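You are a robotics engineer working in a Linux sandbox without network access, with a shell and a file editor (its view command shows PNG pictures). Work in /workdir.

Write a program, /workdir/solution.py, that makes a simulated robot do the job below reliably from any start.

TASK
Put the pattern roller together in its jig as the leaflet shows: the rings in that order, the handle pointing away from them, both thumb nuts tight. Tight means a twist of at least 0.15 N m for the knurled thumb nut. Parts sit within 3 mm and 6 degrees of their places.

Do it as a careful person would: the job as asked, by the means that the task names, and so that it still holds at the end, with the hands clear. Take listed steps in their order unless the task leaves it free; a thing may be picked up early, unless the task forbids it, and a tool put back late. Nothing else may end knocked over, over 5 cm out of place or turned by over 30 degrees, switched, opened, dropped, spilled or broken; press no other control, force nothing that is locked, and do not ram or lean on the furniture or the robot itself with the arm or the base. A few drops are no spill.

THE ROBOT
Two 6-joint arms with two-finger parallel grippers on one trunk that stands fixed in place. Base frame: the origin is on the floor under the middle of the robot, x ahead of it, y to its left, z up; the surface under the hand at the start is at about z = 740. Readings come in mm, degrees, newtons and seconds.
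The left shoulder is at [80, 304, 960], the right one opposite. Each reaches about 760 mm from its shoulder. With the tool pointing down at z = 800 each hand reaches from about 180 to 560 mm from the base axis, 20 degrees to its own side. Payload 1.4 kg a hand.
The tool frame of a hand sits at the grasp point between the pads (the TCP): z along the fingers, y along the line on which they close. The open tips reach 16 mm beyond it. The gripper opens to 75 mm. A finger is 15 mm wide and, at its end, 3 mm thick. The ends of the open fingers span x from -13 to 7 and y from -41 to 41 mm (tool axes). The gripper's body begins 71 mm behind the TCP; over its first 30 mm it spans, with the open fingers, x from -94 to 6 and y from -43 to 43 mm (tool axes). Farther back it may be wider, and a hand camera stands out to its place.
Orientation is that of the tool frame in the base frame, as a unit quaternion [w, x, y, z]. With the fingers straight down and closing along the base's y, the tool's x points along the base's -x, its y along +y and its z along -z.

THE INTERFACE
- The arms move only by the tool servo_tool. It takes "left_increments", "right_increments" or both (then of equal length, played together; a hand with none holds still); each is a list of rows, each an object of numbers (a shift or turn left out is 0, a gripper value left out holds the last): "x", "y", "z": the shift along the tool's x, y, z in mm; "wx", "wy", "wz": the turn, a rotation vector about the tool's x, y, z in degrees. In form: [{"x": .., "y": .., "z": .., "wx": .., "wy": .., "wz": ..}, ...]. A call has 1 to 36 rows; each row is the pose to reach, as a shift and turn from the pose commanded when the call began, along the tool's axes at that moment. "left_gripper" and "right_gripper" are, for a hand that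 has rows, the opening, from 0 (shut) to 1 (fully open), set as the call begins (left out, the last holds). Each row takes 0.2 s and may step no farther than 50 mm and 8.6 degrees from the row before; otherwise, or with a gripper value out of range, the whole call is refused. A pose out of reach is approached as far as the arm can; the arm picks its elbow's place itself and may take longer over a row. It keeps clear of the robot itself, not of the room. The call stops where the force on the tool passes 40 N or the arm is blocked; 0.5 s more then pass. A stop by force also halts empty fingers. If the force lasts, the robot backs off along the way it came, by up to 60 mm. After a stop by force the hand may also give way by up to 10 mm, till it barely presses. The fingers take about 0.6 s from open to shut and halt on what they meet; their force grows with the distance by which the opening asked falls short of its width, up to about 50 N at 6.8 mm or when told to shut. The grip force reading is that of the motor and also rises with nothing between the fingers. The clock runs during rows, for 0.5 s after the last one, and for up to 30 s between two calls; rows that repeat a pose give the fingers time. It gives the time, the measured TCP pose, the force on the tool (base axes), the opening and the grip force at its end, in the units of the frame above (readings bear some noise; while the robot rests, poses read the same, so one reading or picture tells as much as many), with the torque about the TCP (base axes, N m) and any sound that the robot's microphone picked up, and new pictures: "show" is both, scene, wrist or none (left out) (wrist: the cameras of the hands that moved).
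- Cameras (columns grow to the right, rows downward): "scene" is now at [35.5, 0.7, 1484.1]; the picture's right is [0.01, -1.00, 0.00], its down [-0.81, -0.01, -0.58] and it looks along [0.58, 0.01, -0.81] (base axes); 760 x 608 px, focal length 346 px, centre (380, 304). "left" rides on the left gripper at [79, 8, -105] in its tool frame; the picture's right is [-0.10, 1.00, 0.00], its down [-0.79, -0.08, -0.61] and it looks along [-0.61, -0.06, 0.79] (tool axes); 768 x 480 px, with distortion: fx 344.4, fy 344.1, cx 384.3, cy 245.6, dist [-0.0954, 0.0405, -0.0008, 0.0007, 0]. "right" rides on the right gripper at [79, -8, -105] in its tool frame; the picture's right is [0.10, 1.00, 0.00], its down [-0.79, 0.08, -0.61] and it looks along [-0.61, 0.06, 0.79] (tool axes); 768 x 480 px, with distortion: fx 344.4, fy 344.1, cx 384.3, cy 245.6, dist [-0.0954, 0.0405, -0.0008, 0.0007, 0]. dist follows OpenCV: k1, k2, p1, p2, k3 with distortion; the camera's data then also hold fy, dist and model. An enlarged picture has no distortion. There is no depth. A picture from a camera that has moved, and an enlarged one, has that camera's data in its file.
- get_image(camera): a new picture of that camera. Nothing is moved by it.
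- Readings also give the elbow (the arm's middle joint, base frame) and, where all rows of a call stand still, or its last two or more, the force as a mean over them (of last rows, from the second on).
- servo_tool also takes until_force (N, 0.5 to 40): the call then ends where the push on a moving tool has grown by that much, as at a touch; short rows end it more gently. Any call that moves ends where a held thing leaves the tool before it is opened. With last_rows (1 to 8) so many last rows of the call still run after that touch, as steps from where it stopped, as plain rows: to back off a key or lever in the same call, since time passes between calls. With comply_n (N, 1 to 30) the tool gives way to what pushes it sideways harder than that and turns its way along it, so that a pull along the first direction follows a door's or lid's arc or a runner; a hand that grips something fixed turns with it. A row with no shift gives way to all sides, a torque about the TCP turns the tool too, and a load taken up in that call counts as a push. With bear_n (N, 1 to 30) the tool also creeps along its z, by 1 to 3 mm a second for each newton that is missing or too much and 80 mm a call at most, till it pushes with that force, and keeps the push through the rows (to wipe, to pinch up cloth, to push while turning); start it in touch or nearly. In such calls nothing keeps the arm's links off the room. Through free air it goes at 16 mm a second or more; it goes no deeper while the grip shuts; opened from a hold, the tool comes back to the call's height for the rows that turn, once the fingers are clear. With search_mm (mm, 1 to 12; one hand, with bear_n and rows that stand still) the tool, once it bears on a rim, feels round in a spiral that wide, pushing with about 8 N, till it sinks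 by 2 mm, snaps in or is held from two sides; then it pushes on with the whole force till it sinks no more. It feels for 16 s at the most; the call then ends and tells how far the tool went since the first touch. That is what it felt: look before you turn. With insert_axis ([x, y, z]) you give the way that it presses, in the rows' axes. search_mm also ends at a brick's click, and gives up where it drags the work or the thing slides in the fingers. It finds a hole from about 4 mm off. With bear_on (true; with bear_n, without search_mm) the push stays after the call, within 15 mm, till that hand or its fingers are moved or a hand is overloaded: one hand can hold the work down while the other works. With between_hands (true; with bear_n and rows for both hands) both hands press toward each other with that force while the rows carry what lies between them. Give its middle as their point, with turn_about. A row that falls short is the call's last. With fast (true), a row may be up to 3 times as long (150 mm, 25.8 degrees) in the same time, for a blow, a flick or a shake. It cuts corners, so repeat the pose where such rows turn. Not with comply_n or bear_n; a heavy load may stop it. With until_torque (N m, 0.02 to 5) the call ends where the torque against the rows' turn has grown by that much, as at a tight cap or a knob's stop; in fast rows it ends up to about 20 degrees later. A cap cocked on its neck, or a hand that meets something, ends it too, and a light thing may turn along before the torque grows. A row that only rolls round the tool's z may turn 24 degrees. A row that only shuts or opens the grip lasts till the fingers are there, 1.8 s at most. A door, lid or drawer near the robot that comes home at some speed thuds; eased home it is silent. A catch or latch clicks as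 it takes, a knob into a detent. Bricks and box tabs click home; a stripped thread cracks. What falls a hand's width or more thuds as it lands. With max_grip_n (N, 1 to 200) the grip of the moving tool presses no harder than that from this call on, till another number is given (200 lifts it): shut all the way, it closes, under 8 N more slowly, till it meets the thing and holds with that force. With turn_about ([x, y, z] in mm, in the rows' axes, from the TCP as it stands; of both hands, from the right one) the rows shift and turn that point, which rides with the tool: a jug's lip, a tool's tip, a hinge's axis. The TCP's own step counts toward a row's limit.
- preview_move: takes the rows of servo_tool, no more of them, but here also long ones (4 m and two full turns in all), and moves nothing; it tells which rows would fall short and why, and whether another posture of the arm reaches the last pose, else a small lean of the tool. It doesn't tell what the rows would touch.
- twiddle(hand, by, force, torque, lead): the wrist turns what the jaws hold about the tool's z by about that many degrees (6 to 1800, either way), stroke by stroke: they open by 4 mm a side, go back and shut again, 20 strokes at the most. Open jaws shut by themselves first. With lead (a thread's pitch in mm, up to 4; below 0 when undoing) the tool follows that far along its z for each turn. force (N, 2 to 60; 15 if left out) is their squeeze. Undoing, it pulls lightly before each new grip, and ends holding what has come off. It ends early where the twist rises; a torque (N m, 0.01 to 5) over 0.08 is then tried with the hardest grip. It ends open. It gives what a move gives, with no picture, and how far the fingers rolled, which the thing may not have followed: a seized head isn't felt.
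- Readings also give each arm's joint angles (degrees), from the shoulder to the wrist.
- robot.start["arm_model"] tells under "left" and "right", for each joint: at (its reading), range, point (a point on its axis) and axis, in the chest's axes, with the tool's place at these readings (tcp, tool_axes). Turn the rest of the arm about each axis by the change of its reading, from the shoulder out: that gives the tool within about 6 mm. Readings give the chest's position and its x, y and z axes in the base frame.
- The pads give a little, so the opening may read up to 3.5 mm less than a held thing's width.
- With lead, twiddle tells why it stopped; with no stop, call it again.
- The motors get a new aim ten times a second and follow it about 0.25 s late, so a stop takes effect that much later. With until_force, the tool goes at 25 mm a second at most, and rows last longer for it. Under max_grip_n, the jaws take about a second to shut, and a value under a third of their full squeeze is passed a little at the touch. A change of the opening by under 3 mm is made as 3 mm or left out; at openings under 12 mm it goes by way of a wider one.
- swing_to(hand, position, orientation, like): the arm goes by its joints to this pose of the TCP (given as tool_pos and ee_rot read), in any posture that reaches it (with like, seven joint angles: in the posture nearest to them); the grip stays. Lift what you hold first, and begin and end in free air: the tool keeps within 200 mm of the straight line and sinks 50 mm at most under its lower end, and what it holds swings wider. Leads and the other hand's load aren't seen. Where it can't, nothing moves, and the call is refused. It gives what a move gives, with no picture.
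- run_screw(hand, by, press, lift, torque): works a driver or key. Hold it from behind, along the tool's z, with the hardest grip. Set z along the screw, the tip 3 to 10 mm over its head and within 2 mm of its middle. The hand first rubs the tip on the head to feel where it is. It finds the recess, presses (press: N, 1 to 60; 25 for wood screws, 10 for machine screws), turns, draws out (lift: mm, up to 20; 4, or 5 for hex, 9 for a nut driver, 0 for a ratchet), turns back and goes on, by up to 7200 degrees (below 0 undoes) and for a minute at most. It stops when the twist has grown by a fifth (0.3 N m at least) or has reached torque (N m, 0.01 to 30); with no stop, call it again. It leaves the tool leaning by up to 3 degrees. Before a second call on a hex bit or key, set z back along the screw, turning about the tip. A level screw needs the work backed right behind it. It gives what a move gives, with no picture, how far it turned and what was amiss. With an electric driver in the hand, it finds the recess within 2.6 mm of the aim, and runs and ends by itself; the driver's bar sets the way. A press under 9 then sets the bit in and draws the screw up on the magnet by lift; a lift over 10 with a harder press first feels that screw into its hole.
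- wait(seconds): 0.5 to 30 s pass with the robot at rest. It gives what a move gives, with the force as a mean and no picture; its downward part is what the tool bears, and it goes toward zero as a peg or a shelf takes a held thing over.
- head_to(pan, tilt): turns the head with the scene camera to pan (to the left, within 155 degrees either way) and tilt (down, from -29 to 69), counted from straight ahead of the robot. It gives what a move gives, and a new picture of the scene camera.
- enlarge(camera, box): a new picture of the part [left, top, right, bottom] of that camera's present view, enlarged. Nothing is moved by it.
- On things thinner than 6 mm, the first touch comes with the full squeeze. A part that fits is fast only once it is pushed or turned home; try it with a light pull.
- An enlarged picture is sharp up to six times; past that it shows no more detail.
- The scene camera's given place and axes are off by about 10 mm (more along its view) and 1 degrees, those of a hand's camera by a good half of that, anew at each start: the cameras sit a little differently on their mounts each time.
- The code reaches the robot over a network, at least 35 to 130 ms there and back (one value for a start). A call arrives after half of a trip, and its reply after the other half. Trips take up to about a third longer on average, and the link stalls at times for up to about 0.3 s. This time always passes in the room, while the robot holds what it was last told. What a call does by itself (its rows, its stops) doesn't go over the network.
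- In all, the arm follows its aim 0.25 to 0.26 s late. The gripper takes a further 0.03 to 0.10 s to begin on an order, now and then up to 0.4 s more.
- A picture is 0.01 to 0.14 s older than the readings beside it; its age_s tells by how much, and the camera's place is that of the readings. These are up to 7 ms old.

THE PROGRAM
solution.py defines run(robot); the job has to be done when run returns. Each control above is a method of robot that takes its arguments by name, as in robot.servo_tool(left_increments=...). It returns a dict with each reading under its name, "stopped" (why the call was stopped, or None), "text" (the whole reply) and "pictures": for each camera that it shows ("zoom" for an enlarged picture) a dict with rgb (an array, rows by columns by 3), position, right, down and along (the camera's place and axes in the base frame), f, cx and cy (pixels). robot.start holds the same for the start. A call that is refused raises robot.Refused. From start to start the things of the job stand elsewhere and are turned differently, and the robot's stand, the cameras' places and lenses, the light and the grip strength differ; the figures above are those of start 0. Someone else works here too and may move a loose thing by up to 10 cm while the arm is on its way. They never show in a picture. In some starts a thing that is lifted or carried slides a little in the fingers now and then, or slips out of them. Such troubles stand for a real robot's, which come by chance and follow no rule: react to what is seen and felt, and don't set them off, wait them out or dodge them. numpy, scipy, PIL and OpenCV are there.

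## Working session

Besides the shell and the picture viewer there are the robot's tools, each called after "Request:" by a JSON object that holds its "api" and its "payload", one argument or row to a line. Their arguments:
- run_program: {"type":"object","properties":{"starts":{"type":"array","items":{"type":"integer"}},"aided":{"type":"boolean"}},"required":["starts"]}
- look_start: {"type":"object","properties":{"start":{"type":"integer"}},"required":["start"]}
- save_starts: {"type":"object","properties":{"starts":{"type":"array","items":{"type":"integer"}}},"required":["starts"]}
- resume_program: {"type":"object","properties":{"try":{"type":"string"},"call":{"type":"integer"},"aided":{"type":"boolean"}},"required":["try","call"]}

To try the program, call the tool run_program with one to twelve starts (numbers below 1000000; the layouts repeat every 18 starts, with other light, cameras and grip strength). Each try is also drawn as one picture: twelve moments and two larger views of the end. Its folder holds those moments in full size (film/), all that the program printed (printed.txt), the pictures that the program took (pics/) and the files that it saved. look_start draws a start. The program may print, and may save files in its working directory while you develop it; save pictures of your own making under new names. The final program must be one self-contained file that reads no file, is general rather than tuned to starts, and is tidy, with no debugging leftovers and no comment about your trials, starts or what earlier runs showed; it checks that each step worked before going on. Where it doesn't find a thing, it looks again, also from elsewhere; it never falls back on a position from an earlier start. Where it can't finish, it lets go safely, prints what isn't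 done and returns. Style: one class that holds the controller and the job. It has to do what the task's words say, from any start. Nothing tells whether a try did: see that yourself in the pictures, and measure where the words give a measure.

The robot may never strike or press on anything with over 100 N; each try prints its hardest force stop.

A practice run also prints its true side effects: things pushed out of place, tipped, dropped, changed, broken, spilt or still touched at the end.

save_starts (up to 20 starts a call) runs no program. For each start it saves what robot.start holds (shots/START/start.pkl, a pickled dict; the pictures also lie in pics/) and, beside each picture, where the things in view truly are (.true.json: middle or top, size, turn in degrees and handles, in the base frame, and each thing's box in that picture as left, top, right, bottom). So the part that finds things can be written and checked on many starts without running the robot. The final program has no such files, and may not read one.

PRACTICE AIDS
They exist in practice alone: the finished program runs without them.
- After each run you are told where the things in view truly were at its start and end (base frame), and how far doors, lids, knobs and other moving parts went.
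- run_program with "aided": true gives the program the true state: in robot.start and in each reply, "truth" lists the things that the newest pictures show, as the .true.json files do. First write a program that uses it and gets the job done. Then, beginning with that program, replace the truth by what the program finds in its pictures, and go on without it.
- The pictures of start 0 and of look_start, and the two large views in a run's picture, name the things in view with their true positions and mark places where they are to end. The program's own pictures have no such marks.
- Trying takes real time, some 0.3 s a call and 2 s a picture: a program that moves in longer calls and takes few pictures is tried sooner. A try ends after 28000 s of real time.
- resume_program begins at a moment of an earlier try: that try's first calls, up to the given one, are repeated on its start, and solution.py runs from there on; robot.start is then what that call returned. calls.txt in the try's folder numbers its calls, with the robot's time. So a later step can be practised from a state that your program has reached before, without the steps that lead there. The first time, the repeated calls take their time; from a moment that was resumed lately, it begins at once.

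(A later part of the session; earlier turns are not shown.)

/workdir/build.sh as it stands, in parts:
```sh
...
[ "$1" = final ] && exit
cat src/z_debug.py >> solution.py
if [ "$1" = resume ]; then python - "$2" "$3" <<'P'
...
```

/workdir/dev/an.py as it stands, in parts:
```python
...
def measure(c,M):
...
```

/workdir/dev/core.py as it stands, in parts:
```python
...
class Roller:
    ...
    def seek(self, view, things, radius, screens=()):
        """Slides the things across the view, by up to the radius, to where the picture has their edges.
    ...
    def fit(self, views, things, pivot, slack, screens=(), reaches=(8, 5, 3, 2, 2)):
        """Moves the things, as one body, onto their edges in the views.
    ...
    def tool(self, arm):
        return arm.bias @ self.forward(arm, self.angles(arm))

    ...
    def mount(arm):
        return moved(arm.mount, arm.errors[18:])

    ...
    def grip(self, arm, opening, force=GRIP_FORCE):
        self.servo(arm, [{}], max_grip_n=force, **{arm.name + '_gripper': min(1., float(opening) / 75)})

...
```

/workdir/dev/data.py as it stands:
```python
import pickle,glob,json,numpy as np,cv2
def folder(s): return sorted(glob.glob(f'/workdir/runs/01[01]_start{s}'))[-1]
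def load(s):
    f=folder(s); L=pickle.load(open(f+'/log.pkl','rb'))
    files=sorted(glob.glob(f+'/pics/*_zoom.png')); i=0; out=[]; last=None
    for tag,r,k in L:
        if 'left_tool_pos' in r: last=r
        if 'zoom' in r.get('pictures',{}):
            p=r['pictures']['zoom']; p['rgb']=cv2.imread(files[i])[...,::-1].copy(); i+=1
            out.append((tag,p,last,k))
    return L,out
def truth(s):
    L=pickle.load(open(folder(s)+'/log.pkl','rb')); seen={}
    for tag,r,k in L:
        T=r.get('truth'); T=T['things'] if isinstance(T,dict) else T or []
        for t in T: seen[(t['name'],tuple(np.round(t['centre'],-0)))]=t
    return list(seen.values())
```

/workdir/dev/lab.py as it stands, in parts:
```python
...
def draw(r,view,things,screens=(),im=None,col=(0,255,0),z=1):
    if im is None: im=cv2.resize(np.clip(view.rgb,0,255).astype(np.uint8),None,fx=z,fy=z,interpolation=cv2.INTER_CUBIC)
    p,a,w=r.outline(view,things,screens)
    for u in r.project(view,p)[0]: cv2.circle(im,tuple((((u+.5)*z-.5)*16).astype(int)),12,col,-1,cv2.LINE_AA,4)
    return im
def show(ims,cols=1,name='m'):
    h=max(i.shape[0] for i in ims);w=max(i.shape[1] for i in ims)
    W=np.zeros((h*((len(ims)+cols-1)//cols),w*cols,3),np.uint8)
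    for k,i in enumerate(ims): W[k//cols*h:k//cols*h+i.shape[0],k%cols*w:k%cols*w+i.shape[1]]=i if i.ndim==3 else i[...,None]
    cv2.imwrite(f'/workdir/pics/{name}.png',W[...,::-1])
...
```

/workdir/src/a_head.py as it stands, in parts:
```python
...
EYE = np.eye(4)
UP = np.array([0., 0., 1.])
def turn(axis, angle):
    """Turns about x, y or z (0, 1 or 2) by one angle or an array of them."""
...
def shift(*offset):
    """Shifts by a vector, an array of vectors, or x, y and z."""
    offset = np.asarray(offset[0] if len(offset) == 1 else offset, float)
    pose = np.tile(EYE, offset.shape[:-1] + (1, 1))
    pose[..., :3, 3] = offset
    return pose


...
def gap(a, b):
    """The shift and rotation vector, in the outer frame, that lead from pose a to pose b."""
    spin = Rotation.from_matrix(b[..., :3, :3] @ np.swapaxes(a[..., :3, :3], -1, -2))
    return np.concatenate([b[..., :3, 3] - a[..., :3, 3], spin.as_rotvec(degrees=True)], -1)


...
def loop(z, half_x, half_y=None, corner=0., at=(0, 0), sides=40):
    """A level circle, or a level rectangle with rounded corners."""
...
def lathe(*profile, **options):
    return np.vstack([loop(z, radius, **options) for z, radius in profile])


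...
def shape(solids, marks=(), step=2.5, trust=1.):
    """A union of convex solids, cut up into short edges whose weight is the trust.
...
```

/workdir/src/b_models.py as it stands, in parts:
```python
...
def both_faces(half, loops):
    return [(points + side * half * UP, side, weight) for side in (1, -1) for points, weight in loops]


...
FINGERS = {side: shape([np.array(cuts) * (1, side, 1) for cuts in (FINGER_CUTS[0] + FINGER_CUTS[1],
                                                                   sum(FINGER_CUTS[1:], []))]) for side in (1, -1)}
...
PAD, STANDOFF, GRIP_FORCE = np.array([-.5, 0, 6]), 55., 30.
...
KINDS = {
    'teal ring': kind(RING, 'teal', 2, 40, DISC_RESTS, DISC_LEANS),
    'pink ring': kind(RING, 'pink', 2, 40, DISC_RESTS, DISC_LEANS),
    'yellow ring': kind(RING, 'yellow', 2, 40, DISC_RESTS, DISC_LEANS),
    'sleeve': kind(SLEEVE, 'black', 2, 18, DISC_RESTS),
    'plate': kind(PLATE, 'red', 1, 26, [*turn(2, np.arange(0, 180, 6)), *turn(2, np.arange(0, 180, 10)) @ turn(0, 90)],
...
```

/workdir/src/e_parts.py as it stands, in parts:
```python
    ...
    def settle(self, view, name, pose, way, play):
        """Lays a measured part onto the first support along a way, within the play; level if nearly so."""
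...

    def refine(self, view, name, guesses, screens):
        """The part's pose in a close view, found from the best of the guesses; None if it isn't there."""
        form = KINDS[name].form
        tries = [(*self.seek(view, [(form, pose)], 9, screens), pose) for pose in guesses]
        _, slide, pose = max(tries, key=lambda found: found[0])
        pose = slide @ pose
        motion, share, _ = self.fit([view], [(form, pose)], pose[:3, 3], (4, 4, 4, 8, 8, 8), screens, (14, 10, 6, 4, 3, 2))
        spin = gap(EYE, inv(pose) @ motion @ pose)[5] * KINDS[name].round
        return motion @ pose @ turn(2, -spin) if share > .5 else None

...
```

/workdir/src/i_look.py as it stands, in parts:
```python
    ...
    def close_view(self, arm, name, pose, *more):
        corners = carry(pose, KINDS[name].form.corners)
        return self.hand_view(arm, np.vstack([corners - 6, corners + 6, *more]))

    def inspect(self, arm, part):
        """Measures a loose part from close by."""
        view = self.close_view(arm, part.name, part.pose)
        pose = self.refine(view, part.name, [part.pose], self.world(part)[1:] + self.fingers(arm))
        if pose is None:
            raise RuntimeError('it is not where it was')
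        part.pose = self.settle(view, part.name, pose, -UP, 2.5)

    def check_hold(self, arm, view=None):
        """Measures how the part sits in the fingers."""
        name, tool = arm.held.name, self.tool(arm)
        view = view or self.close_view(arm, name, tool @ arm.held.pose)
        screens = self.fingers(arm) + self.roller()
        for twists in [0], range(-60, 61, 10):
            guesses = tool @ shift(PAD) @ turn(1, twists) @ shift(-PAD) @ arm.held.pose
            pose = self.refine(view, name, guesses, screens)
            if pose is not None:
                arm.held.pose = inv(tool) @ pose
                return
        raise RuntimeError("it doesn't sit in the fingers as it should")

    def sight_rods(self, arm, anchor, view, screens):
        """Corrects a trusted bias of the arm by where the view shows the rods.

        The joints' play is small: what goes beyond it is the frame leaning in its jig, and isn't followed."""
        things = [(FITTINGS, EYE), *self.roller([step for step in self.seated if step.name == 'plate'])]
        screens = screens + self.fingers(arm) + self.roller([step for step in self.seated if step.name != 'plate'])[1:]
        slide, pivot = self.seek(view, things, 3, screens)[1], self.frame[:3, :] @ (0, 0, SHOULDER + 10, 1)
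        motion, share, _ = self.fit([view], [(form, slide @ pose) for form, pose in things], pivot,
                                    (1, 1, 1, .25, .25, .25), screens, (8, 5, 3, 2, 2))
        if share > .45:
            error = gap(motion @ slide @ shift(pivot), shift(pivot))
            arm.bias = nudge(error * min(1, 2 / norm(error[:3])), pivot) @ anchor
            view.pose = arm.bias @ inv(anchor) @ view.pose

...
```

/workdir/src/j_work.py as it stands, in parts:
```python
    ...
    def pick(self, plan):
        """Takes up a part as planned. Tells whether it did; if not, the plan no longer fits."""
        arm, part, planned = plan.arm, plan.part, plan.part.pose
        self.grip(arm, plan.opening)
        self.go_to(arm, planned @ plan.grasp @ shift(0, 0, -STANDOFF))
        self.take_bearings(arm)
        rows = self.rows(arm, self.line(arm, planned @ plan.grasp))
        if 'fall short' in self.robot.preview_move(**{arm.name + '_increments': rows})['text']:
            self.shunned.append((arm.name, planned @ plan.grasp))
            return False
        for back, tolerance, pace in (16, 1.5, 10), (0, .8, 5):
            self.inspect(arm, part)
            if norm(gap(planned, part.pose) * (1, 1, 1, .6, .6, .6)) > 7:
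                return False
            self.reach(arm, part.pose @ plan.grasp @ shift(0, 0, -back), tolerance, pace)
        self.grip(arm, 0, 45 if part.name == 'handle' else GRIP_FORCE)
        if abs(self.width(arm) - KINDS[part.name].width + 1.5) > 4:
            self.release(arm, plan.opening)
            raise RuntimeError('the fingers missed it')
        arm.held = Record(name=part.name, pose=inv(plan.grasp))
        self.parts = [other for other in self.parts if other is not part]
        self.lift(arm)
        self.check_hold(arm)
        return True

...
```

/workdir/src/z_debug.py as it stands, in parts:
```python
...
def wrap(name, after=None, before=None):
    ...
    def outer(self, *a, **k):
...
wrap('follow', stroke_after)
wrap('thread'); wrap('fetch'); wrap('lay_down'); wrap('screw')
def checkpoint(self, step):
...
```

```bash
cd /workdir && cat dev/x6.py && cat dev/lab.py && ls dev runs/019_start5 | head -80
```

```text
def run(robot):
    self = resume(Spy(robot)); log = []
    for step in STEPS[2:5]:
        plan = max((self.plan_direct(p, step) for p in self.parts if p.name == step.name), key=lambda p: p.quality)
        arm, part = plan.arm, plan.part
        self.grip(arm, plan.opening); self.go_to(arm, part.pose @ plan.grasp @ shift(0, 0, -STANDOFF)); self.take_bearings(arm); self.inspect(arm, part)
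        self.reach(arm, part.pose @ plan.grasp, .8, 5)
        for force in 0, 3, 5, 8, 12, 20, 30, 45, 8, 0:
            self.grip(arm, 0 if force else 48, force or 30)
            view = self.close_view(arm, part.name, part.pose)
            pose = self.refine(view, part.name, [part.pose], self.fingers(arm))
            LOG(step.name, force, 'w', self.width(arm), 'F', self.state[arm.name + '_grip_force'], 't', self.state['time_s'], None if pose is None else (gap(inv(plan.grasp), inv(self.tool(arm)) @ pose), norm(pose[:3, 3] - view.pose[:3, 3]).round(2)))
            log.append(dict(name=step.name, force=force, w=self.width(arm), rgb=view.rgb.astype(np.uint8), f=view.f, centre=view.centre, cam=view.pose, tool=self.tool(arm), pose=pose))
        self.glide(arm, self.tool(arm) @ shift(0, 0, -STANDOFF))
    pickle.dump(log, open('log.pkl', 'wb'))
import sys,glob,importlib,time
sys.path.insert(0,'/workdir/dev')
import numpy as np,cv2
np.set_printoptions(precision=2,suppress=True,linewidth=200)
src=''.join(open(f).read() for f in sorted(glob.glob('/workdir/src/[a-y]_*.py')))
open('/workdir/dev/core.py','w').write(src)
from core import *
import data
def draw(r,view,things,screens=(),im=None,col=(0,255,0),z=1):
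    if im is None: im=cv2.resize(np.clip(view.rgb,0,255).astype(np.uint8),None,fx=z,fy=z,interpolation=cv2.INTER_CUBIC)
    p,a,w=r.outline(view,things,screens)
    for u in r.project(view,p)[0]: cv2.circle(im,tuple((((u+.5)*z-.5)*16).astype(int)),12,col,-1,cv2.LINE_AA,4)
    return im
def show(ims,cols=1,name='m'):
    h=max(i.shape[0] for i in ims);w=max(i.shape[1] for i in ims)
    W=np.zeros((h*((len(ims)+cols-1)//cols),w*cols,3),np.uint8)
    for k,i in enumerate(ims): W[k//cols*h:k//cols*h+i.shape[0],k%cols*w:k%cols*w+i.shape[1]]=i if i.ndim==3 else i[...,None]
    cv2.imwrite(f'/workdir/pics/{name}.png',W[...,::-1])
def campose(p):
    T=np.eye(4);U,_,V=np.linalg.svd(np.array([p['right'],p['down'],p['along']]).T);T[:3,:3]=U@V;T[:3,3]=p['position'];return T
def mkview(p,pose=None): return Record(rgb=p['rgb'].astype(np.float32),f=p['f'],centre=np.array([p['cx'],p['cy']]),pose=campose(p) if pose is None else pose,cache={})
def mosaic(tiles):
    c=np.array([[p['cx'],p['cy']] for p in tiles]);centre=c.max(0);o=(centre-c).round().astype(int)
    im=np.zeros((o[:,1].max()+608,o[:,0].max()+760,3),np.float32)
    for p,(x,y) in zip(tiles,o): im[y:y+608,x:x+760]=p['rgb']
    return Record(rgb=im,f=tiles[0]['f'],centre=centre,pose=campose(tiles[0]),cache={})
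dev:
an.py
an2.py
an3.py
an4.py
an5.py
an6.py
an7.py
base.py
base2.py
bundle.pkl
bundle.py
bundle2.py
cal0.pkl
cal10.pkl
cal8.pkl
calib.txt
core.py
data.py
dims.py
dm.py
fake.py
fr_left.pkl
fr_right.pkl
g1.py
kin.py
lab.py
m1.py
mont.py
mounts.npy
parts18.pkl
parts19.pkl
parts20.pkl
parts21.pkl
parts22.pkl
parts23.pkl
parts24.pkl
parts25.pkl
parts26.pkl
parts27.pkl
parts28.pkl
parts29.pkl
parts30.pkl
parts31.pkl
parts32.pkl
parts33.pkl
parts34.pkl
parts35.pkl
pnp0.py
reach.py
t1.py
t10.py
t11.py
t12.py
t13.py
t14.py
t15.py
t16.py
t17.py
t18.py
t19.py
t2.py
t20.py
t21.py
t22.py
t3.py
t4.py
t5.py
t6.py
t7.py
t8.py
t9.py
x1.py
x2.py
x3.py
x4.py
x5.py
x6.py
xlib.py
```

```bash
cd /workdir && ls runs/ runs/019_start5 | head -40; cat > dev/t23.py <<'E'
from lab import *
import pickle
log=pickle.load(open('/workdir/runs/019_start5/log.pkl','rb'))
r=Roller.__new__(Roller)
def ring(sx,sy):
    S=np.array([sx,sy,1])
    return shape([lathe((-8.05, 18.3), (-6.9, 19.6), (6.9, 19.6), (8.05, 18.3), sides=56)*S],
             both_faces(8.05, [(loop(0, 18.3, sides=56)*S, 1), (loop(0, 7.98)*S, 3), (loop(0, 4.42)*S, 3)]), trust=.4)
ims=[]
for e in log:
    v=Record(rgb=e['rgb'].astype(np.float32),f=e['f'],centre=e['centre'],pose=e['cam'],cache={})
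    if e['force']==0:
        ref=e['pose']; ty=ref[:3,:3].T@e['tool'][:3,1]; ref=ref@turn(2,np.degrees(np.arctan2(-ty[0],ty[1]))); ref_t=inv(e['tool'])@ref
    scr=[(f,e['tool']@shift(0,s*e['w']/2,0)) for s,f in FINGERS.items()]
    if e['force'] not in (0,8,30): continue
    res=[]
    for sx in (1,1.01,1.02,1.03):
        for sy in np.arange(.92,1.001,.01):
            f=ring(sx,sy); p=e['tool']@ref_t
            m,sh,_=r.fit([v],[(f,p)],p[:3,3],(4,4,4,8,8,8),scr,(8,6,4,3,2))
            res.append((sh,sx,sy,gap(ref_t,inv(e['tool'])@m@p)[:5],m@p))
    res.sort(key=lambda x:-x[0])
    print(e['name'],e['force'],e['w'])
    for x in res[:4]: print('   %.3f %.2f %.2f'%x[:3],x[3])
    if e['name']=='teal ring' and len(ims)<4: ims.append(draw(r,v,[(ring(1,1),e['tool']@ref_t)],scr))
show(ims,2)
E
python dev/t23.py
```

```text
runs/:
002_start1
003_start1
004_start0
005_start0
005_start10
005_start8
006_start10
007_start10
008_start10
009_start8
010_start18
010_start19
010_start20
010_start21
010_start22
010_start23
010_start24
010_start25
010_start26
011_start25
011_start27
011_start28
011_start29
011_start30
011_start31
011_start32
011_start33
011_start34
011_start35
012_start3
013_start5
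014_start2
014_start5
015_start5
016_start5
017_start5
018_start5
019_start5

teal ring 0 48.2
   0.953 1.00 0.98 [ 1.44  0.17 -1.85  0.81  0.67]
   0.939 1.02 1.00 [ 0.   -0.02  0.06  0.17  0.68]
   0.939 1.01 1.00 [-0.02 -0.01  0.06  0.44  0.32]
   0.938 1.01 0.96 [ 2.85  0.31 -3.65 -0.44  1.64]
teal ring 8 38.3
   0.958 1.00 1.00 [-1.7   1.52  1.99 -0.07 -0.62]
   0.922 1.01 1.00 [-1.08  1.56  1.23 -0.15  0.08]
   0.913 1.03 1.00 [-1.48  1.52  1.81 -0.03  0.54]
   0.880 1.02 1.00 [-0.53  1.57  0.57 -0.39  0.7 ]
teal ring 30 37.3
   0.948 1.00 0.99 [-2.2   1.48  2.63 -0.21 -0.85]
   0.946 1.03 0.95 [ 0.56  1.63 -0.82 -1.91  1.43]
   0.940 1.03 0.99 [-2.21  1.45  2.76 -0.61  0.18]
   0.939 1.03 0.98 [-1.26  1.54  1.52 -0.15  0.64]
teal ring 8 38.3
   0.917 1.03 1.00 [-1.04  1.57  1.24  0.92  0.84]
   0.834 1.01 1.00 [-0.26  1.59  0.2  -1.08  0.44]
   0.832 1.00 1.00 [-0.25  1.61  0.16 -0.58  0.13]
   0.725 1.02 1.00 [ 0.25  1.61 -0.39 -1.23  0.93]
teal ring 0 48.4
   0.936 1.01 0.99 [ 0.69  0.06 -0.86 -0.09  0.67]
   0.934 1.01 1.00 [-0.01 -0.01  0.04 -0.15  0.34]
   0.932 1.00 1.00 [-0.03  0.    0.04 -0.06 -0.02]
   0.932 1.02 1.00 [-0.01 -0.01  0.07  0.24  0.67]
yellow ring 0 47.5
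   0.937 1.00 0.96 [ 2.94  0.26 -3.84  0.28  1.33]
   0.936 1.02 0.98 [ 1.56  0.13 -1.97  0.29  1.39]
   0.933 1.00 0.95 [ 3.74  0.35 -4.89  0.62  1.72]
   0.932 1.03 0.99 [ 0.82  0.06 -0.98  0.75  1.38]
yellow ring 8 38.5
   0.948 1.00 0.94 [ 3.89 -0.07 -4.91  1.61  1.63]
   0.943 1.02 0.97 [ 1.69 -0.32 -1.97  1.2   1.27]
   0.942 1.03 0.98 [ 0.96 -0.4  -0.98  1.12  1.26]
   0.940 1.00 0.96 [ 2.42 -0.24 -2.98  1.12  0.96]
yellow ring 30 37.1
   0.954 1.03 0.94 [ 2.24 -0.28 -2.66  0.73  1.78]
   0.953 1.03 0.99 [-1.49 -0.66  2.22  0.07  0.12]
   0.952 1.02 0.94 [ 2.3  -0.27 -2.77  0.69  1.52]
   0.951 1.02 0.98 [-0.81 -0.58  1.3  -0.04  0.09]
yellow ring 8 38.0
   0.945 1.03 0.94 [ 3.72 -0.09 -4.55  2.02  2.37]
   0.941 1.02 1.00 [-0.88 -0.61  1.44  0.26 -0.02]
   0.939 1.00 0.99 [-0.13 -0.52  0.4   0.33 -0.36]
   0.938 1.01 1.00 [-0.78 -0.6   1.29  0.2  -0.3 ]
yellow ring 0 48.2
   0.960 1.02 0.98 [ 1.55  0.14 -1.97  0.8   1.44]
   0.945 1.03 0.98 [ 1.52  0.14 -1.92  0.78  1.76]
   0.942 1.01 0.94 [ 4.3   0.35 -5.62 -1.25  2.31]
   0.942 1.03 0.99 [ 0.82  0.07 -0.99  0.89  1.43]
pink ring 0 47.2
   0.885 1.03 0.97 [ 2.27  0.16 -2.88 -0.91  1.95]
   0.885 1.02 0.96 [ 3.03  0.24 -3.91 -0.86  1.98]
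   0.877 1.01 0.98 [ 1.5   0.13 -1.94 -0.01  1.  ]
   0.870 1.01 0.95 [ 3.72  0.31 -4.85 -0.92  1.98]
pink ring 8 37.8
   0.894 1.02 1.00 [-1.17 -0.42  1.62 -0.08  0.06]
   0.887 1.00 0.98 [ 0.29 -0.26 -0.36  0.3   0.06]
   0.880 1.00 0.99 [-0.48 -0.32  0.65  0.15 -0.3 ]
   0.877 1.00 0.94 [ 3.35  0.08 -4.38  1.79  1.48]
pink ring 30 36.7
   0.895 1.02 0.99 [-2.04 -0.5   2.77  0.05 -0.32]
   0.888 1.02 0.98 [-1.29 -0.42  1.78  0.35  0.05]
   0.887 1.01 0.99 [-2.08 -0.5   2.78 -0.08 -0.68]
   0.886 1.03 1.00 [-2.79 -0.59  3.78 -0.27 -0.31]
pink ring 8 37.6
   0.887 1.00 0.99 [-0.51 -0.34  0.68  0.13 -0.29]
   0.875 1.02 0.98 [ 0.27 -0.28 -0.28  0.58  0.72]
   0.875 1.03 0.98 [ 0.29 -0.27 -0.27  0.86  1.04]
   0.874 1.00 0.97 [ 1.02 -0.19 -1.32  0.6   0.42]
pink ring 0 47.9
   0.877 1.02 0.97 [ 2.17  0.18 -2.79 -1.13  1.63]
   0.876 1.02 0.98 [ 1.49  0.14 -1.89 -0.2   1.34]
   0.875 1.01 0.96 [ 2.99  0.28 -3.88 -0.07  1.75]
   0.869 1.03 0.98 [ 1.49  0.14 -1.86  0.48  1.65]
```

View /workdir/pics/m.png

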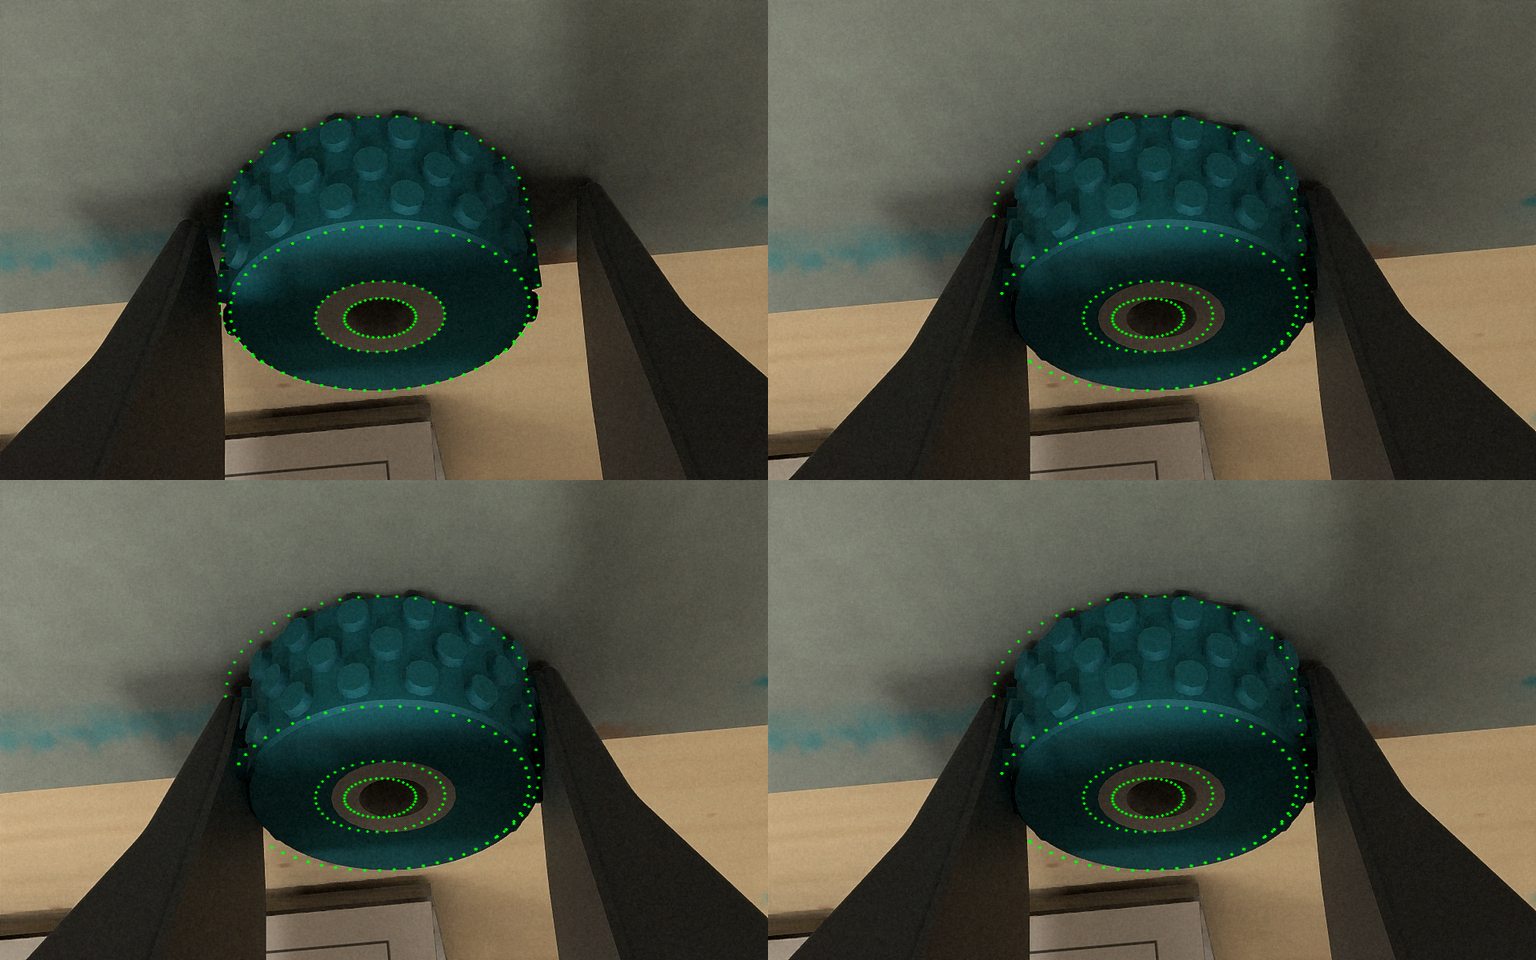

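```bash
cd /workdir && cut -c1-210 runs/018_start5/out.txt | head -120
```

```text
       travel left to [-249.5  450.3  266.2] h0 l-0 r-0 pace [36. 36. 36.]
       travel right to [-249.5 -450.3  266.2] h-0 l-0 r0 pace [36. 36. 36.]
   5.3 survey: #1 teal ring [135. 266.   8.]; teal ring [-103.  336.    8.]; pink ring [-144.  119.   10.]; pink ring [ 92. 178.   8.]; yellow ring [-108.  206.    8.]; yellow ring [ 78. 107.   8.]; sleeve [  6
       travel left to [-95.5  96.9 220. ] h-43 l10 r-0 pace [36. 36. 36.]
  13.7 sight_fingers: [-6.5 -0.2  8.5  0.4 -0.1  0.4] [90]
  13.7 take_bearings: left True off [ 10.9  14.6 -12.2   6.    1.1  -0.5] bias [ 0.  0. -0.  0.  0.  0.] [85]
       travel left to [-12.9  82.9 188. ] h77 l-17 r4 pace [36. 36. 36.]
  19.5 take_bearings: left True off [ 2.6 -0.6  1.3 -0.3 -0.   0.4] bias [ 0.1 -0.2 -0.1 -0.  -0.   0.1] [89]
       travel left to [-131.7  327.8  207.1] h-42 l26 r-1 pace [31. 36. 36.]
  25.8 take_bearings: left True off [-3.4 -4.9 -7.  -0.1  0.9  0.1] bias [ 0.1 -0.2 -0.4  0.  -0.   0. ] [49 89]
       travel left to [-142.9  -80.9  184. ] h-8 l30 r7 pace [28. 36. 36.]
  30.4 take_bearings: left True off [-1.6 -0.1  1.2  0.  -0.4 -0.3] bias [-0.4 -0.2  0.4  0.1 -0.1 -0.2] [93]
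       travel left to [-151.9  420.4  271.1] h-2 l-5 r-0 pace [36. 36. 36.]
       travel right to [ -33.1 -104.3  205.6] h52 l14 r0 pace [36. 36. 36.]
  40.0 sight_fingers: [-4.1 -3.8 -5.2 -0.   0.3  0.7] [86]
  40.0 take_bearings: right True off [ 4.1 14.9 -5.2  2.5 -3.4  1.1] bias [-0.  0. -0.  0. -0.  0.] [91]
       travel right to [-115.7  -43.   202.7] h-29 l34 r3 pace [36. 36. 36.]
  44.8 take_bearings: right True off [ 0.6 -2.8 -0.7  0.  -0.8  0. ] bias [-0.2 -0.4  0.1 -0.  -0.1 -0.1] [91]
       travel right to [-117.4 -199.2  209.1] h100 l35 r-4 pace [36. 36. 36.]
  50.7 take_bearings: right True off [ 1.6 -1.7  1.1 -0.1  0.1 -0. ] bias [ 0.1 -0.3 -0.1  0.  -0.  -0.1] [90]
       travel right to [ -78.4 -102.7  194.5] h-70 l-25 r4 pace [20. 36. 36.]
  57.4 take_bearings: right True off [-1.2 -1.  -0.3 -0.1 -0.   0.1] bias [-0.2 -0.8 -0.2 -0.  -0.   0. ] [83]
       travel right to [-156.3 -479.5  267.7] h-0 l4 r-1 pace [36. 36. 36.]
===== step 0 bush time 61.1 real 53 
       plan bush left q0.89 open 37 [-79.8  76.3  18.7] h40 l20 r-0 
       travel left to [-94.5  64.5  70.3] h40 l20 r0 pace [23. 36. 36.]
  74.8 take_bearings: left True off [ 1.  -0.4 -2.2  0.   0.2  0. ] bias [ 0.4 -0.1 -0.2 -0.   0.  -0.2] [89]
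  74.8 inspect: bush [-78.1  77.9   4.1] ax[-0.  0.] yaw-0.3 moved [-0.2 -0.  -0.  -0.   0.  -0. ] #2 TRUE [-78.  78.   4.] t0 y-147.0 [97]
  78.0 inspect: bush [-79.   77.5   4.1] ax[0. 0.] yaw-0.3 moved [-0.9 -0.4  0.  -0.   0.  -0. ] #3 TRUE [-78.  78.   4.] t0 y-147.0 [95]
  83.0 check_hold:  slid [ 0.2 -0.1 -0.6  0.2] w 20.9 F [ 1. -1. -1.] #4 TRUE [-79.  79.  28.] t0 y-147.0 [95]
  83.0 pick: True [97 95 95]
       travel left to [ 32.9  45.9 170. ] h-20 l20 r0 pace [28. 36. 36.]
  87.4 take_bearings: left True off [ 1.   0.2  0.9 -0.2 -0.3  0.3] bias [ 0.5  0.2  0.2 -0.1 -0.1  0.1] [92]
  87.4 check_aim: [ -0.3  25.6 156.1] ax[-0.4  0.2] yaw-59.7 corr [-0.3  0.2 -0.6] slid [ 0.   0.   0.  -0.2] F [ 0. -1. -0.] #5 TRUE [  0.  26. 156.] t0 y153.0 [96 89]
  89.0 check_aim: [  1.   25.1 149.8] ax[0.  0.3] yaw-60.1 corr [-0.1  0.   0.3] slid [-0.1 -0.   0.1  0. ] F [-4.  3. -1.] #6 TRUE [  1.  25. 150.] t0 y153.0 [97 89]
  90.2 check_aim: [ -0.7  24.6 151. ] ax[ 0.  -0.1] yaw-59.9 corr [-0.1  0.3  2. ] slid [ 0.   0.  -0.1  0.1] F [0. 1. 1.] #7 TRUE [  0.  24. 149.] t0 y153.0 [97 87]
  91.4 check_aim: [ -0.7  25.6 147.5] ax[ 0.1 -0.2] yaw-60.0 corr [-0.2 -0.4  0. ] slid [-0. -0.  0. -0.] F [ 0. -1.  1.] #8 TRUE [ -1.  26. 147.] t0 y153.0 [96 88]
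  92.6 check_aim: [  1.   25.3 150.6] ax[ 0.2 -0.3] yaw-60.0 corr [-0.2 -0.4  0.7] slid [ 0.   0.  -0.1  0.1] F [-2.  2. -1.] #9 TRUE [  1.  25. 150.] t0 y153.0 [98 86]
  95.0 check_hold: SINK [  0.5  24.5 142.6] ax[-0.1  0.2] yaw-60.2 slid [-0. -0.  0.  0.] w 20.9 F [-0.  0.  1.] #10 TRUE [  1.  25. 142.] t0 y153.0 [99]
  96.6 check_hold: SINK [  0.6  24.1 137.6] ax[-0.1  0.2] yaw-60.3 slid [ 0.  0. -0.  0.] w 20.9 F [-1.  0.  1.] #11 TRUE [  1.  25. 137.] t0 y153.0 [99]
  98.0 check_aim: [  1.4  25.9 129.1] ax[-0.1  0.2] yaw-60.1 corr [-0.7 -0.1  1. ] slid [-0.  0.  0.  0.] F [-3.  2.  0.] #12 TRUE [  2.  26. 128.] t0 y153.0 [95 84]
  99.1 check_aim: [  1.3  25.2 127.8] ax[0.1 0. ] yaw-60.0 corr [-0.   0.1  0. ] slid [ 0.  -0.  -0.   0.1] F [-2.  2. -1.] #13 TRUE [  1.  25. 128.] t0 y153.0 [96 85]
 100.5 check_aim: [  0.2  25.4 127.8] ax[-0.   0.1] yaw-60.0 corr [-0.4  0.   0.7] slid [-0.1 -0.   0.1 -0.2] F [ 2. -1.  0.] #14 TRUE [  0.  25. 127.] t0 y153.0 [95 83]
 102.7 check_hold: SINK [ -0.6  24.7 121.1] ax[-0. -0.] yaw-59.9 slid [ 0.1  0.  -0.1  0.1] w 20.9 F [-1. -0.  1.] #15 TRUE [  0.  25. 121.] t0 y153.0 [95]
 104.2 check_hold: SINK [ -0.3  26.1 116.2] ax[-0.3 -0. ] yaw-59.7 slid [-0.   0.   0.1 -0. ] w 20.9 F [ 2. -2.  0.] #16 TRUE [ -1.  25. 116.] t0 y153.0 [90]
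 106.6 check_hold: SINK [ 0.3 25.4 91.5] ax[-0.1  0. ] yaw-59.7 slid [-0.  -0.   0.   0.1] w 20.9 F [-3.  1.  0.] #17 TRUE [ 0. 24. 91.] t0 y153.0 [98]
 108.9 check_hold: SINK [-0.5 24.5 67.1] ax[-0.3 -0.1] yaw-59.7 slid [-0. -0.  0. -0.] w 20.9 F [-6.  4.  1.] #18 TRUE [ 0. 25. 67.] t0 y153.0 [99]
 110.4 check_hold: SINK [-1.  24.8 62.9] ax[-0.2 -0.1] yaw-59.7 slid [-0. -0.  0.  0.] w 20.9 F [ 1. -0.  1.] #19 TRUE [ 0. 25. 63.] t0 y153.0 [98]
       release at [31.9 45.7 77.1] h-20 l20 r0 [34.  44.8 62.9] ax[-0.2 -0.1] yaw-59.7
 113.6 find_on_rod: -0.030521825491618415 score 0.83 at seat 0.82 median -0.02 #20 TRUE [35. 45. 12.] t0 y152.0 [88]
===== step 1 sleeve time 113.6 real 108 TRUE [ 0.  0. 71.] t0 y-90.0
       plan sleeve left q0.89 open 33 [-118.5 -172.8   35.7] h-149 l20 r-0 
       travel left to [-102.4 -163.    87.3] h-149 l20 r-0 pace [17. 36. 36.]
 122.3 take_bearings: left True off [-3.6  1.6 -1.5  0.5  0.3 -0.6] bias [-0.9  0.3  0.4  0.2  0.1 -0.3] [98]
 122.3 inspect: sleeve [-120.7 -174.1   22.2] ax[-0. -0.] yaw1.1 moved [-0.  0. -0. -0. -0.  0.] #21 TRUE [-121. -174.   22.] t0 y-9.0 [95]
 125.5 inspect: sleeve [-123.1 -174.5   22.2] ax[ 0. -0.] yaw1.1 moved [-2.4 -0.4  0.   0.   0.   0. ] #22 TRUE [-121. -174.   22.] t0 y-9.0 [95]
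 132.7 check_hold:  slid [ 0.4 -0.1  1.2  0. ] w 16.9 F [-1. -1. -1.] #23 TRUE [-121. -174.   44.] t0 y-8.0 [97]
 132.7 pick: True [95 95 97]
       travel left to [ 35.5  -2.5 188.8] h-100 l20 r0 pace [36. 36. 36.]
 136.1 take_bearings: left True off [ 0.7  2.6 -0.9 -0.3 -0.2  0.6] bias [ 0.6  1.6 -0.2 -0.1 -0.   0.3] [92]
 136.1 check_aim: [ -0.5 -22.8 173.3] ax[-0.2  0.2] yaw50.5 corr [0.  0.2 0.6] slid [-0.1 -0.   0.1  0.1] F [ 3. -3.  0.] #24 TRUE [ -1. -23. 173.] t1 y41.0 [96 88]
 137.8 check_aim: [  0.4 -25.2 171.3] ax[-0.  -0.1] yaw50.0 corr [-0.5 -0.8  1.5] slid [-0.   0.   0.1  0. ] F [-0.  1.  2.] #25 TRUE [  0. -25. 171.] t0 y40.0 [95 91]
 139.0 check_aim: [  0.1 -24.9 167.6] ax[ 0.1 -0.1] yaw50.0 corr [-0.7 -0.4  1. ] slid [ 0.  -0.  -0.1 -0. ] F [2. 0. 0.] #26 TRUE [  0. -25. 167.] t0 y40.0 [95 88]
 141.3 check_hold: SINK [  0.1 -25.6 161. ] ax[-0.  -0.2] yaw50.0 slid [ 0.1 -0.  -0.1 -0. ] w 16.9 F [ 2. -1.  0.] #27 TRUE [  0. -26. 161.] t0 y40.0 [97]
 143.0 check_hold: SINK [  0.7 -25.3 154.7] ax[-0.1 -0. ] yaw50.2 slid [-0.  -0.   0.1  0. ] w 16.9 F [1. 0. 1.] #28 TRUE [  0. -26. 155.] t0 y40.0 [95]
 144.4 check_aim: [ -0.2 -25.1 146.8] ax[ 0.1 -0.2] yaw50.1 corr [-0.7 -1.   0.8] slid [-0.1 -0.   0.1  0.1] F [ 2. -2.  0.] #29 TRUE [  0. -25. 147.] t0 y40.0 [97 96]
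 146.6 check_hold: SINK [  1.  -24.8 139.5] ax[0.1 0.2] yaw50.1 slid [ 0.1 -0.  -0.2 -0.2] w 16.9 F [ 0. -0.  1.] #30 TRUE [  1. -25. 140.] t0 y40.0 [97]
 148.4 check_hold: SINK [ -0.1 -25.4 134.2] ax[ 0.2 -0. ] yaw49.8 slid [-0.   0.   0.   0.1] w 16.9 F [ 1. -0.  1.] #31 TRUE [  0. -25. 134.] t0 y40.0 [97]
 150.8 check_hold: SINK [ -0.3 -25.  110.5] ax[-0.2  0.2] yaw49.8 slid [ 0. -0.  0.  0.] w 16.9 F [-3.  2.  1.] #32 TRUE [  0. -25. 111.] t0 y40.0 [98]
 153.2 check_hold: SINK [  0.1 -25.2  86.1] ax[-0.1  0. ] yaw49.9 slid [-0.1  0.   0.1  0.1] w 16.9 F [0. 0. 2.] #33 TRUE [  0. -25.  86.] t1 y40.0 [95]
 154.5 check_hold: SINK [  0.2 -24.9  80.6] ax[-0.3  0.1] yaw50.0 slid [ 0. -0. -0. -0.] w 16.9 F [0. 1. 1.] #34 TRUE [  0. -25.  81.] t1 y40.0 [94]
       release at [35.6 -2.3 95.3] h-100 l20 r0 [35.2 -4.9 80.6] ax[-0.3  0.1] yaw50.0
 157.7 find_on_rod: -0.03213238364778803 score 0.86 at seat 0.86 median 0.03 #35 TRUE [36. -5. 30.] t0 y49.0 [90]
===== step 2 teal ring time 157.7 real 160 TRUE [ 0.  0. 71.] t0 y-90.0
       plan teal ring left q0.99 open 54 [132.2 266.4  18.7] h-0 l20 r-0 
       travel left to [113.4 266.6  70.4] h-0 l20 r0 pace [36. 36. 36.]
 165.1 take_bearings: left True off [-0.1 -1.4  0.  -0.1 -0.4  0.1] bias [-0.1 -0.5  0.2 -0.  -0.2  0.1] [87]
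 165.1 inspect: teal ring [135.1 266.6   8.1] ax[-0.  0.] yaw-0.3 moved [ 0.3  0.2 -0.   0.   0.  -0. ] #36 TRUE [135. 267.   8.] t0 y-128.0 [91]
 170.3 inspect: teal ring [134.8 266.2   8.1] ax[ 0. -0.] yaw-0.3 moved [-0.3 -0.5 -0.   0.   0.   0. ] #37 TRUE [135. 267.   8.] t0 y-128.0 [90]
 176.5 check_hold:  slid [-2.8 -0.4  3.4 -1.3] w 37.3 F [ 1. -1. -1.] #38 TRUE [136. 268.  32.] t0 y-128.0 [95]
 176.5 pick: True [91 90 95]
       travel left to [ 35.4  51.1 172.9] h-90 l19 r-0 pace [36. 36. 36.]
 181.6 take_bearings: left True off [-0.2 -0.1 -0.4  0.1  0.3 -0.1] bias [-0.4 -0.6 -0.2  0.   0.   0. ] [92]
 181.6 check_aim: [  0.2  25.9 160.1] ax[ 0.4 -0.2] yaw-89.8 corr [-0.1  0.1  0.1] slid [-0.1  0.   0.1 -0. ] F [ 1. -0.  0.] #39 TRUE [  0.  30. 163.] t2 y142.0 [93 93]
 183.2 check_aim: [  0.1  24.7 153.3] ax[ 0.1 -0.2] yaw-90.1 corr [0.4 0.9 0.2] slid [ 0.1  0.  -0.1 -0. ] F [ 2. -0.  1.] #40 TRUE [  0.  29. 156.] t2 y142.0 [94 88]
 185.4 check_hold: SINK [ -0.7  25.2 146.4] ax[-0.  -0.1] yaw-90.0 slid [-0.1 -0.   0.2 -0. ] w 37.3 F [-3.  1.  2.] #41 TRUE [ -1.  29. 150.] t1 y142.0 [95]
 187.0 check_hold: SINK [ -0.8  25.1 144.9] ax[-0.2  0.2] yaw-89.9 slid [ 0.1  0.  -0.1  0.1] w 37.3 F [ 1.  0. 11.] #42 TRUE [  0.  29. 150.] t1 y142.0 [93]
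 188.3 check_aim: [ -0.2  24.4 153.1] ax[-0.3  0.3] yaw-90.0 corr [0.2 0.6 0.3] slid [ 0.1  0.  -0.1 -0.1] F [-4.  2. -0.] #43 TRUE [  0.  28. 156.] t1 y142.0 [94 94]
 190.6 check_hold: SINK [  0.   25.  146.2] ax[-0.  0.] yaw-90.1 slid [-0.  -0.   0.1  0.1] w 37.3 F [ 2. -0.  5.] #44 TRUE [  1.  29. 150.] t1 y142.0 [92]
 192.1 check_hold: SINK [ -0.2  24.8 145.4] ax[-0.1  0.3] yaw-90.2 slid [ 0.  -0.  -0.  -0.1] w 37.3 F [ 2.  0. 13.] #45 TRUE [  1.  29. 150.] t1 y142.0 [94]
 193.5 check_aim: [  0.6  25.2 151.5] ax[-0.1  0.4] yaw-90.1 corr [0.5 1.3 0.4] slid [-0.1  0.   0.  -0.1] F [-2. -0. -1.] #46 TRUE [  1.  29. 154.] t1 y142.0 [95 90]
 194.7 check_aim: [  0.6  25.9 153.3] ax[-0.   0.1] yaw-90.1 corr [0.3 1.1 0. ] slid [ 0. -0. -0.  0.] F [-3.  2. -2.] #47 TRUE [  1.  30. 156.] t1 y142.0 [94 87]
 196.9 check_hold: SINK [ -1.   25.9 146.8] ax[ 0.2 -0.1] yaw-90.0 slid [-0.  -0.   0.   0.1] w 37.3 F [ 4. -1.  3.] #48 TRUE [ -1.  30. 150.] t1 y142.0 [93]
 198.7 check_hold: SINK [ -0.7  25.6 145.5] ax[-0.1  0.1] yaw-89.9 slid [-0.   0.   0.  -0.1] w 37.3 F [-1.  1.  9.] #49 TRUE [  0.  30. 150.] t1 y142.0 [95]
 200.0 check_aim: [ -0.2  24.8 154. ] ax[-0.2  0.1] yaw-90.0 corr [0.1 0.8 0.4] slid [ 0.  0. -0.  0.] F [-5.  4. -2.] #50 TRUE [  0.  29. 157.] t1 y142.0 [95 89]
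 202.5 check_hold: SINK [ -1.2  24.6 146.6] ax[-0.1  0. ] yaw-90.1 slid [-0. -0.  0.  0.] w 37.3 F [ 2. -0.  5.] #51 TRUE [ -1.  29. 150.] t1 y142.0 [94]
 204.2 check_hold: SINK [ -1.1  24.8 145.8] ax[ 0.1 -0.2] yaw-89.5 slid [ 0. -0.  0.  0.] w 37.3 F [ 3. -1. 10.] #52 TRUE [  0.  29. 150.] t1 y142.0 [93]
 205.6 check_aim: [ -1.1  24.5 153.6] ax[ 0.2 -0.3] yaw-89.6 corr [-0.   0.7 -0.4] slid [ 0.  0. -0. -0.] F [-0.  1. -1.] #53 TRUE [  0.  29. 157.] t2 y142.0 [92 92]
 206.8 check_aim: [ -0.3  24.6 154.3] ax[-0.1 -0.2] yaw-89.8 corr [-0.1  0.5  0.2] slid [ 0.  0. -0. -0.] F [-6.  3. -2.] #54 TRUE [  0.  29. 158.] t2 y142.0 [94 89]
 209.3 check_hold: SINK [  0.6  26.3 146.8] ax[-0.  -0.3] yaw-90.1 slid [-0.  -0.   0.   0.1] w 37.3 F [ 2. -2.  4.] #55 TRUE [  2.  31. 150.] t2 y142.0 [93]
 211.1 check_hold: SINK [  0.5  25.7 145.4] ax[-0.5  0.1] yaw-90.2 slid [-0.  -0.  -0.  -0.1] w 37.3 F [ 2. -0. 12.] #56 TRUE [  2.  31. 150.] t1 y142.0 [93]
 212.5 check_aim: [  0.6  26.4 153.9] ax[-0.3 -0.2] yaw-90.1 corr [-0.   0.2  0.2] slid [-0.  0. -0. -0.] F [-2.  0. -1.] #57 TRUE [  1.  31. 157.] t1 y142.0 [93 86]
 214.9 check_hold: SINK [  1.   28.  146.6] ax[0.2 0.2] yaw-89.9 slid [-0.1 -0.   0.1 -0.1] w 37.3 F [ 4. -2.  6.] #58 TRUE [  2.  33. 150.] t1 y142.0 [94]
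 216.7 check_hold: SINK [  0.   27.  145.1] ax[-0.2  1.6] yaw-90.1 slid [ 0.   0.  -0.2 -1. ] w 37.3 F [ 3. -0. 12.] #59 TRUE [  2.  33. 150.] t0 y142.0 [93]
 218.1 check_aim: [  0.3  26.2 153.3] ax[0.1 0.7] yaw-89.9 corr [-0.2  1.   0.1] slid [-0.1  0.   0.1 -0.1] F [-3.  1. -0.] #60 TRUE [  1.  30. 156.] t1 y142.0 [93 85]
 219.2 check_aim: [  0.9  23.7 153. ] ax[-0.1  0.3] yaw-90.1 corr [0.1 1.1 0.3] slid [-0.  -0.   0.  -0.1] F [-4.  2. -2.] #61 TRUE [  2.  28. 156.] t1 y141.0 [92 83]
 221.4 check_hold: SINK [  0.4  23.8 146.3] ax[ 0.  -0.2] yaw-90.2 slid [ 0.  -0.   0.   0.2] w 37.3 F [ 2. -1.  6.] #62 TRUE [  1.  27. 150.] t2 y141.0 [90]
 223.0 check_hold: SINK [  0.3  24.  145.3] ax[-0.3  0.1] yaw-89.9 slid [ 0.1  0.  -0.1 -0. ] w 37.3 F [ 0.  0. 12.] #63 TRUE [  1.  27. 150.] t1 y142.0 [92]
 224.4 check_aim: [  0.1  25.  153.4] ax[-0.1 -0. ] yaw-89.9 corr [-0.2  0.9  0.7] slid [-0.1 -0.   0.1 -0.1] F [-4.  2. -1.] #64 TRUE [  1.  29. 157.] t2 y142.0 [93 82]
 226.6 check_hold: SINK [  1.9  24.6 146.9] ax[-0.1 -0.1] yaw-89.8 slid [ 0. -0. -0. -0.] w 37.3 F [ 3. -2.  6.] #65 TRUE [  3.  29. 150.] t2 y142.0 [92]
 228.4 check_hold: SINK [  1.7  24.8 145.4] ax[-0.5  0.2] yaw-89.7 slid [ 0. -0. -0. -0.] w 37.3 F [ 2.  1. 13.] #66 TRUE [  3.  29. 150.] t1 y142.0 [94]
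 229.7 check_aim: [ -0.4  24.9 152.3] ax[-0.2  0.2] yaw-89.8 corr [-0.2  1.2  0.2] slid [ 0.   0.  -0.  -0.1] F [-2.  2. -1.] #67 TRUE [  0.  29. 155.] t1 y142.0 [93 82]
 231.8 check_hold: SINK [ -1.   26.  146.3] ax[ 0.1 -0.4] yaw-90.1 slid [-0.  -0.   0.   0.1] w 37.3 F [-2.  2.  0.] #68 TRUE [  0.  29. 150.] t2 y141.0 [90]
 233.3 check_hold: SINK [ -1.   25.6 145.3] ax[ 0.1 -0.4] yaw-90.2 slid [-0. -0.  0. -0.] w 37.3 F [ 3. -1. 11.] #69 TRUE [  0.  29. 150.] t2 y141.0 [91]
 234.7 check_aim: [  0.1  24.2 154.9] ax[-0.2 -0.3] yaw-90.4 corr [-0.4  0.2  0.7] slid [-0.   0.   0.  -0.2] F [-4.  2. -1.] #70 TRUE [  1.  29. 158.] t2 y141.0 [92 78]
 235.9 check_aim: [  0.4  26.1 153. ] ax[ 0.2 -0.2] yaw-90.0 corr [-0.1  1.2  0.4] slid [ 0.  -0.  -0.1  0. ] F [-1.  0. -0.] #71 TRUE [  1.  30. 156.] t2 y141.0 [92 82]
 237.1 check_aim: [  0.4  25.3 152. ] ax[0.3 0.1] yaw-89.8 corr [-0.5  1.2  0.1] slid [-0.  -0.   0.1  0. ] F [ 2. -1.  0.] #72 TRUE [  1.  29. 155.] t2 y142.0 [94 81]
 239.1 check_hold: SINK [ -0.3  24.9 146.8] ax[ 0.1 -0.1] yaw-90.0 slid [ 0.1 -0.  -0.1  0.1] w 37.3 F [0. 0. 1.] #73 TRUE [  1.  29. 150.] t1 y142.0 [90]
 240.7 check_hold: SINK [ -0.4  25.  145.4] ax[-0.3  0.2] yaw-89.7 slid [-0.1  0.   0.1 -0.1] w 37.3 F [ 2. -1. 12.] #74 TRUE [  1.  29. 150.] t1 y142.0 [94]
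 240.7 !! thread: it won't go over the rod [93.7 80.9 89.6 93.7]
```

```bash
cd /workdir && python - <<'E'
import re
def sub(f,a,b,n=1):
    s=open(f).read(); assert s.count(a)>=1,(f,a); open(f,'w').write(s.replace(a,b))
sub('src/e_parts.py','''    def refine(self, view, name, guesses, screens):
        """The part's pose in a close view, found from the best of the guesses; None if it isn't there."""
        form = KINDS[name].form
        tries = [(*self.seek(view, [(form, pose)], 9, screens), pose) for pose in guesses]
        _, slide, pose = max(tries, key=lambda found: found[0])
        pose = slide @ pose
        motion, share, _ = self.fit([view], [(form, pose)], pose[:3, 3], (4, 4, 4, 8, 8, 8), screens, (14, 10, 6, 4, 3, 2))
''','''    def refine(self, view, name, guesses, screens, squash=EYE):
        """The part's pose in a close view, found from the best of the guesses; None if it isn't there."""
        form = KINDS[name].form
        tries = [(*self.seek(view, [(form, pose @ squash)], 9, screens), pose) for pose in guesses]
        _, slide, pose = max(tries, key=lambda found: found[0])
        pose = slide @ pose
        motion, share, _ = self.fit([view], [(form, pose @ squash)], pose[:3, 3], (4, 4, 4, 8, 8, 8), screens,
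                                    (14, 10, 6, 4, 3, 2))
''')
sub('src/i_look.py','pose = self.refine(view, name, guesses, screens)\n','pose = self.refine(view, name, guesses, screens, arm.held.squash)\n')
sub('src/i_look.py','''    def sight_rods(''','''    def gauge_squash(self, arm, before):
        """Finds how much the grip narrows a rubber ring, which makes it look farther away than just before."""
        held, eye = arm.held, self.mount(arm)[:3, 3]
        view, scale = self.close_view(arm, held.name, self.tool(arm) @ held.pose), 1.
        for _ in range(3):
            self.check_hold(arm, view)
            scale = np.clip(scale * norm(before[:3, 3] - eye) / norm(held.pose[:3, 3] - eye), .94, .99)
            held.squash = EYE - (1 - scale) * np.outer(*[np.r_[held.pose[1, :3], 0]] * 2)

    def sight_rods(''')
sub('src/j_work.py','''        self.grip(arm, 0, 45 if part.name == 'handle' else GRIP_FORCE)
        if abs''','''        before = inv(self.tool(arm)) @ self.measure(arm, part)[0] if 'ring' in part.name else None
        self.grip(arm, 0, 45 if part.name == 'handle' else GRIP_FORCE)
        if abs''')
sub('src/j_work.py','''pose=inv(plan.grasp))
        self.parts = [other for other in self.parts if other is not part]
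''','''pose=inv(plan.grasp), squash=EYE)
        self.parts = [other for other in self.parts if other is not part]
        if before is not None:
            self.gauge_squash(arm, before)
''')
sub('src/i_look.py','''    def inspect(self, arm, part):
        """Measures a loose part from close by."""
''','''    def measure(self, arm, part):
        """A loose part's pose as seen from close by, and the view."""
''')
sub('src/i_look.py','''        part.pose = self.settle(view, part.name, pose, -UP, 2.5)
''','''        return pose, view

    def inspect(self, arm, part):
        pose, view = self.measure(arm, part)
        part.pose = self.settle(view, part.name, pose, -UP, 2.5)
''')
sub('src/z_debug.py',"wrap('thread')","wrap('gauge_squash', lambda self, r, arm, before: 'scale %.3f' % np.linalg.det(arm.held.squash))\nwrap('thread')")
E
./build.sh resume 018_start5 2
```

```text
time 370.7 [['330', '366.6', 's', 'servo_tool'], ['332', '369.6', 's', 'servo_tool']]
```

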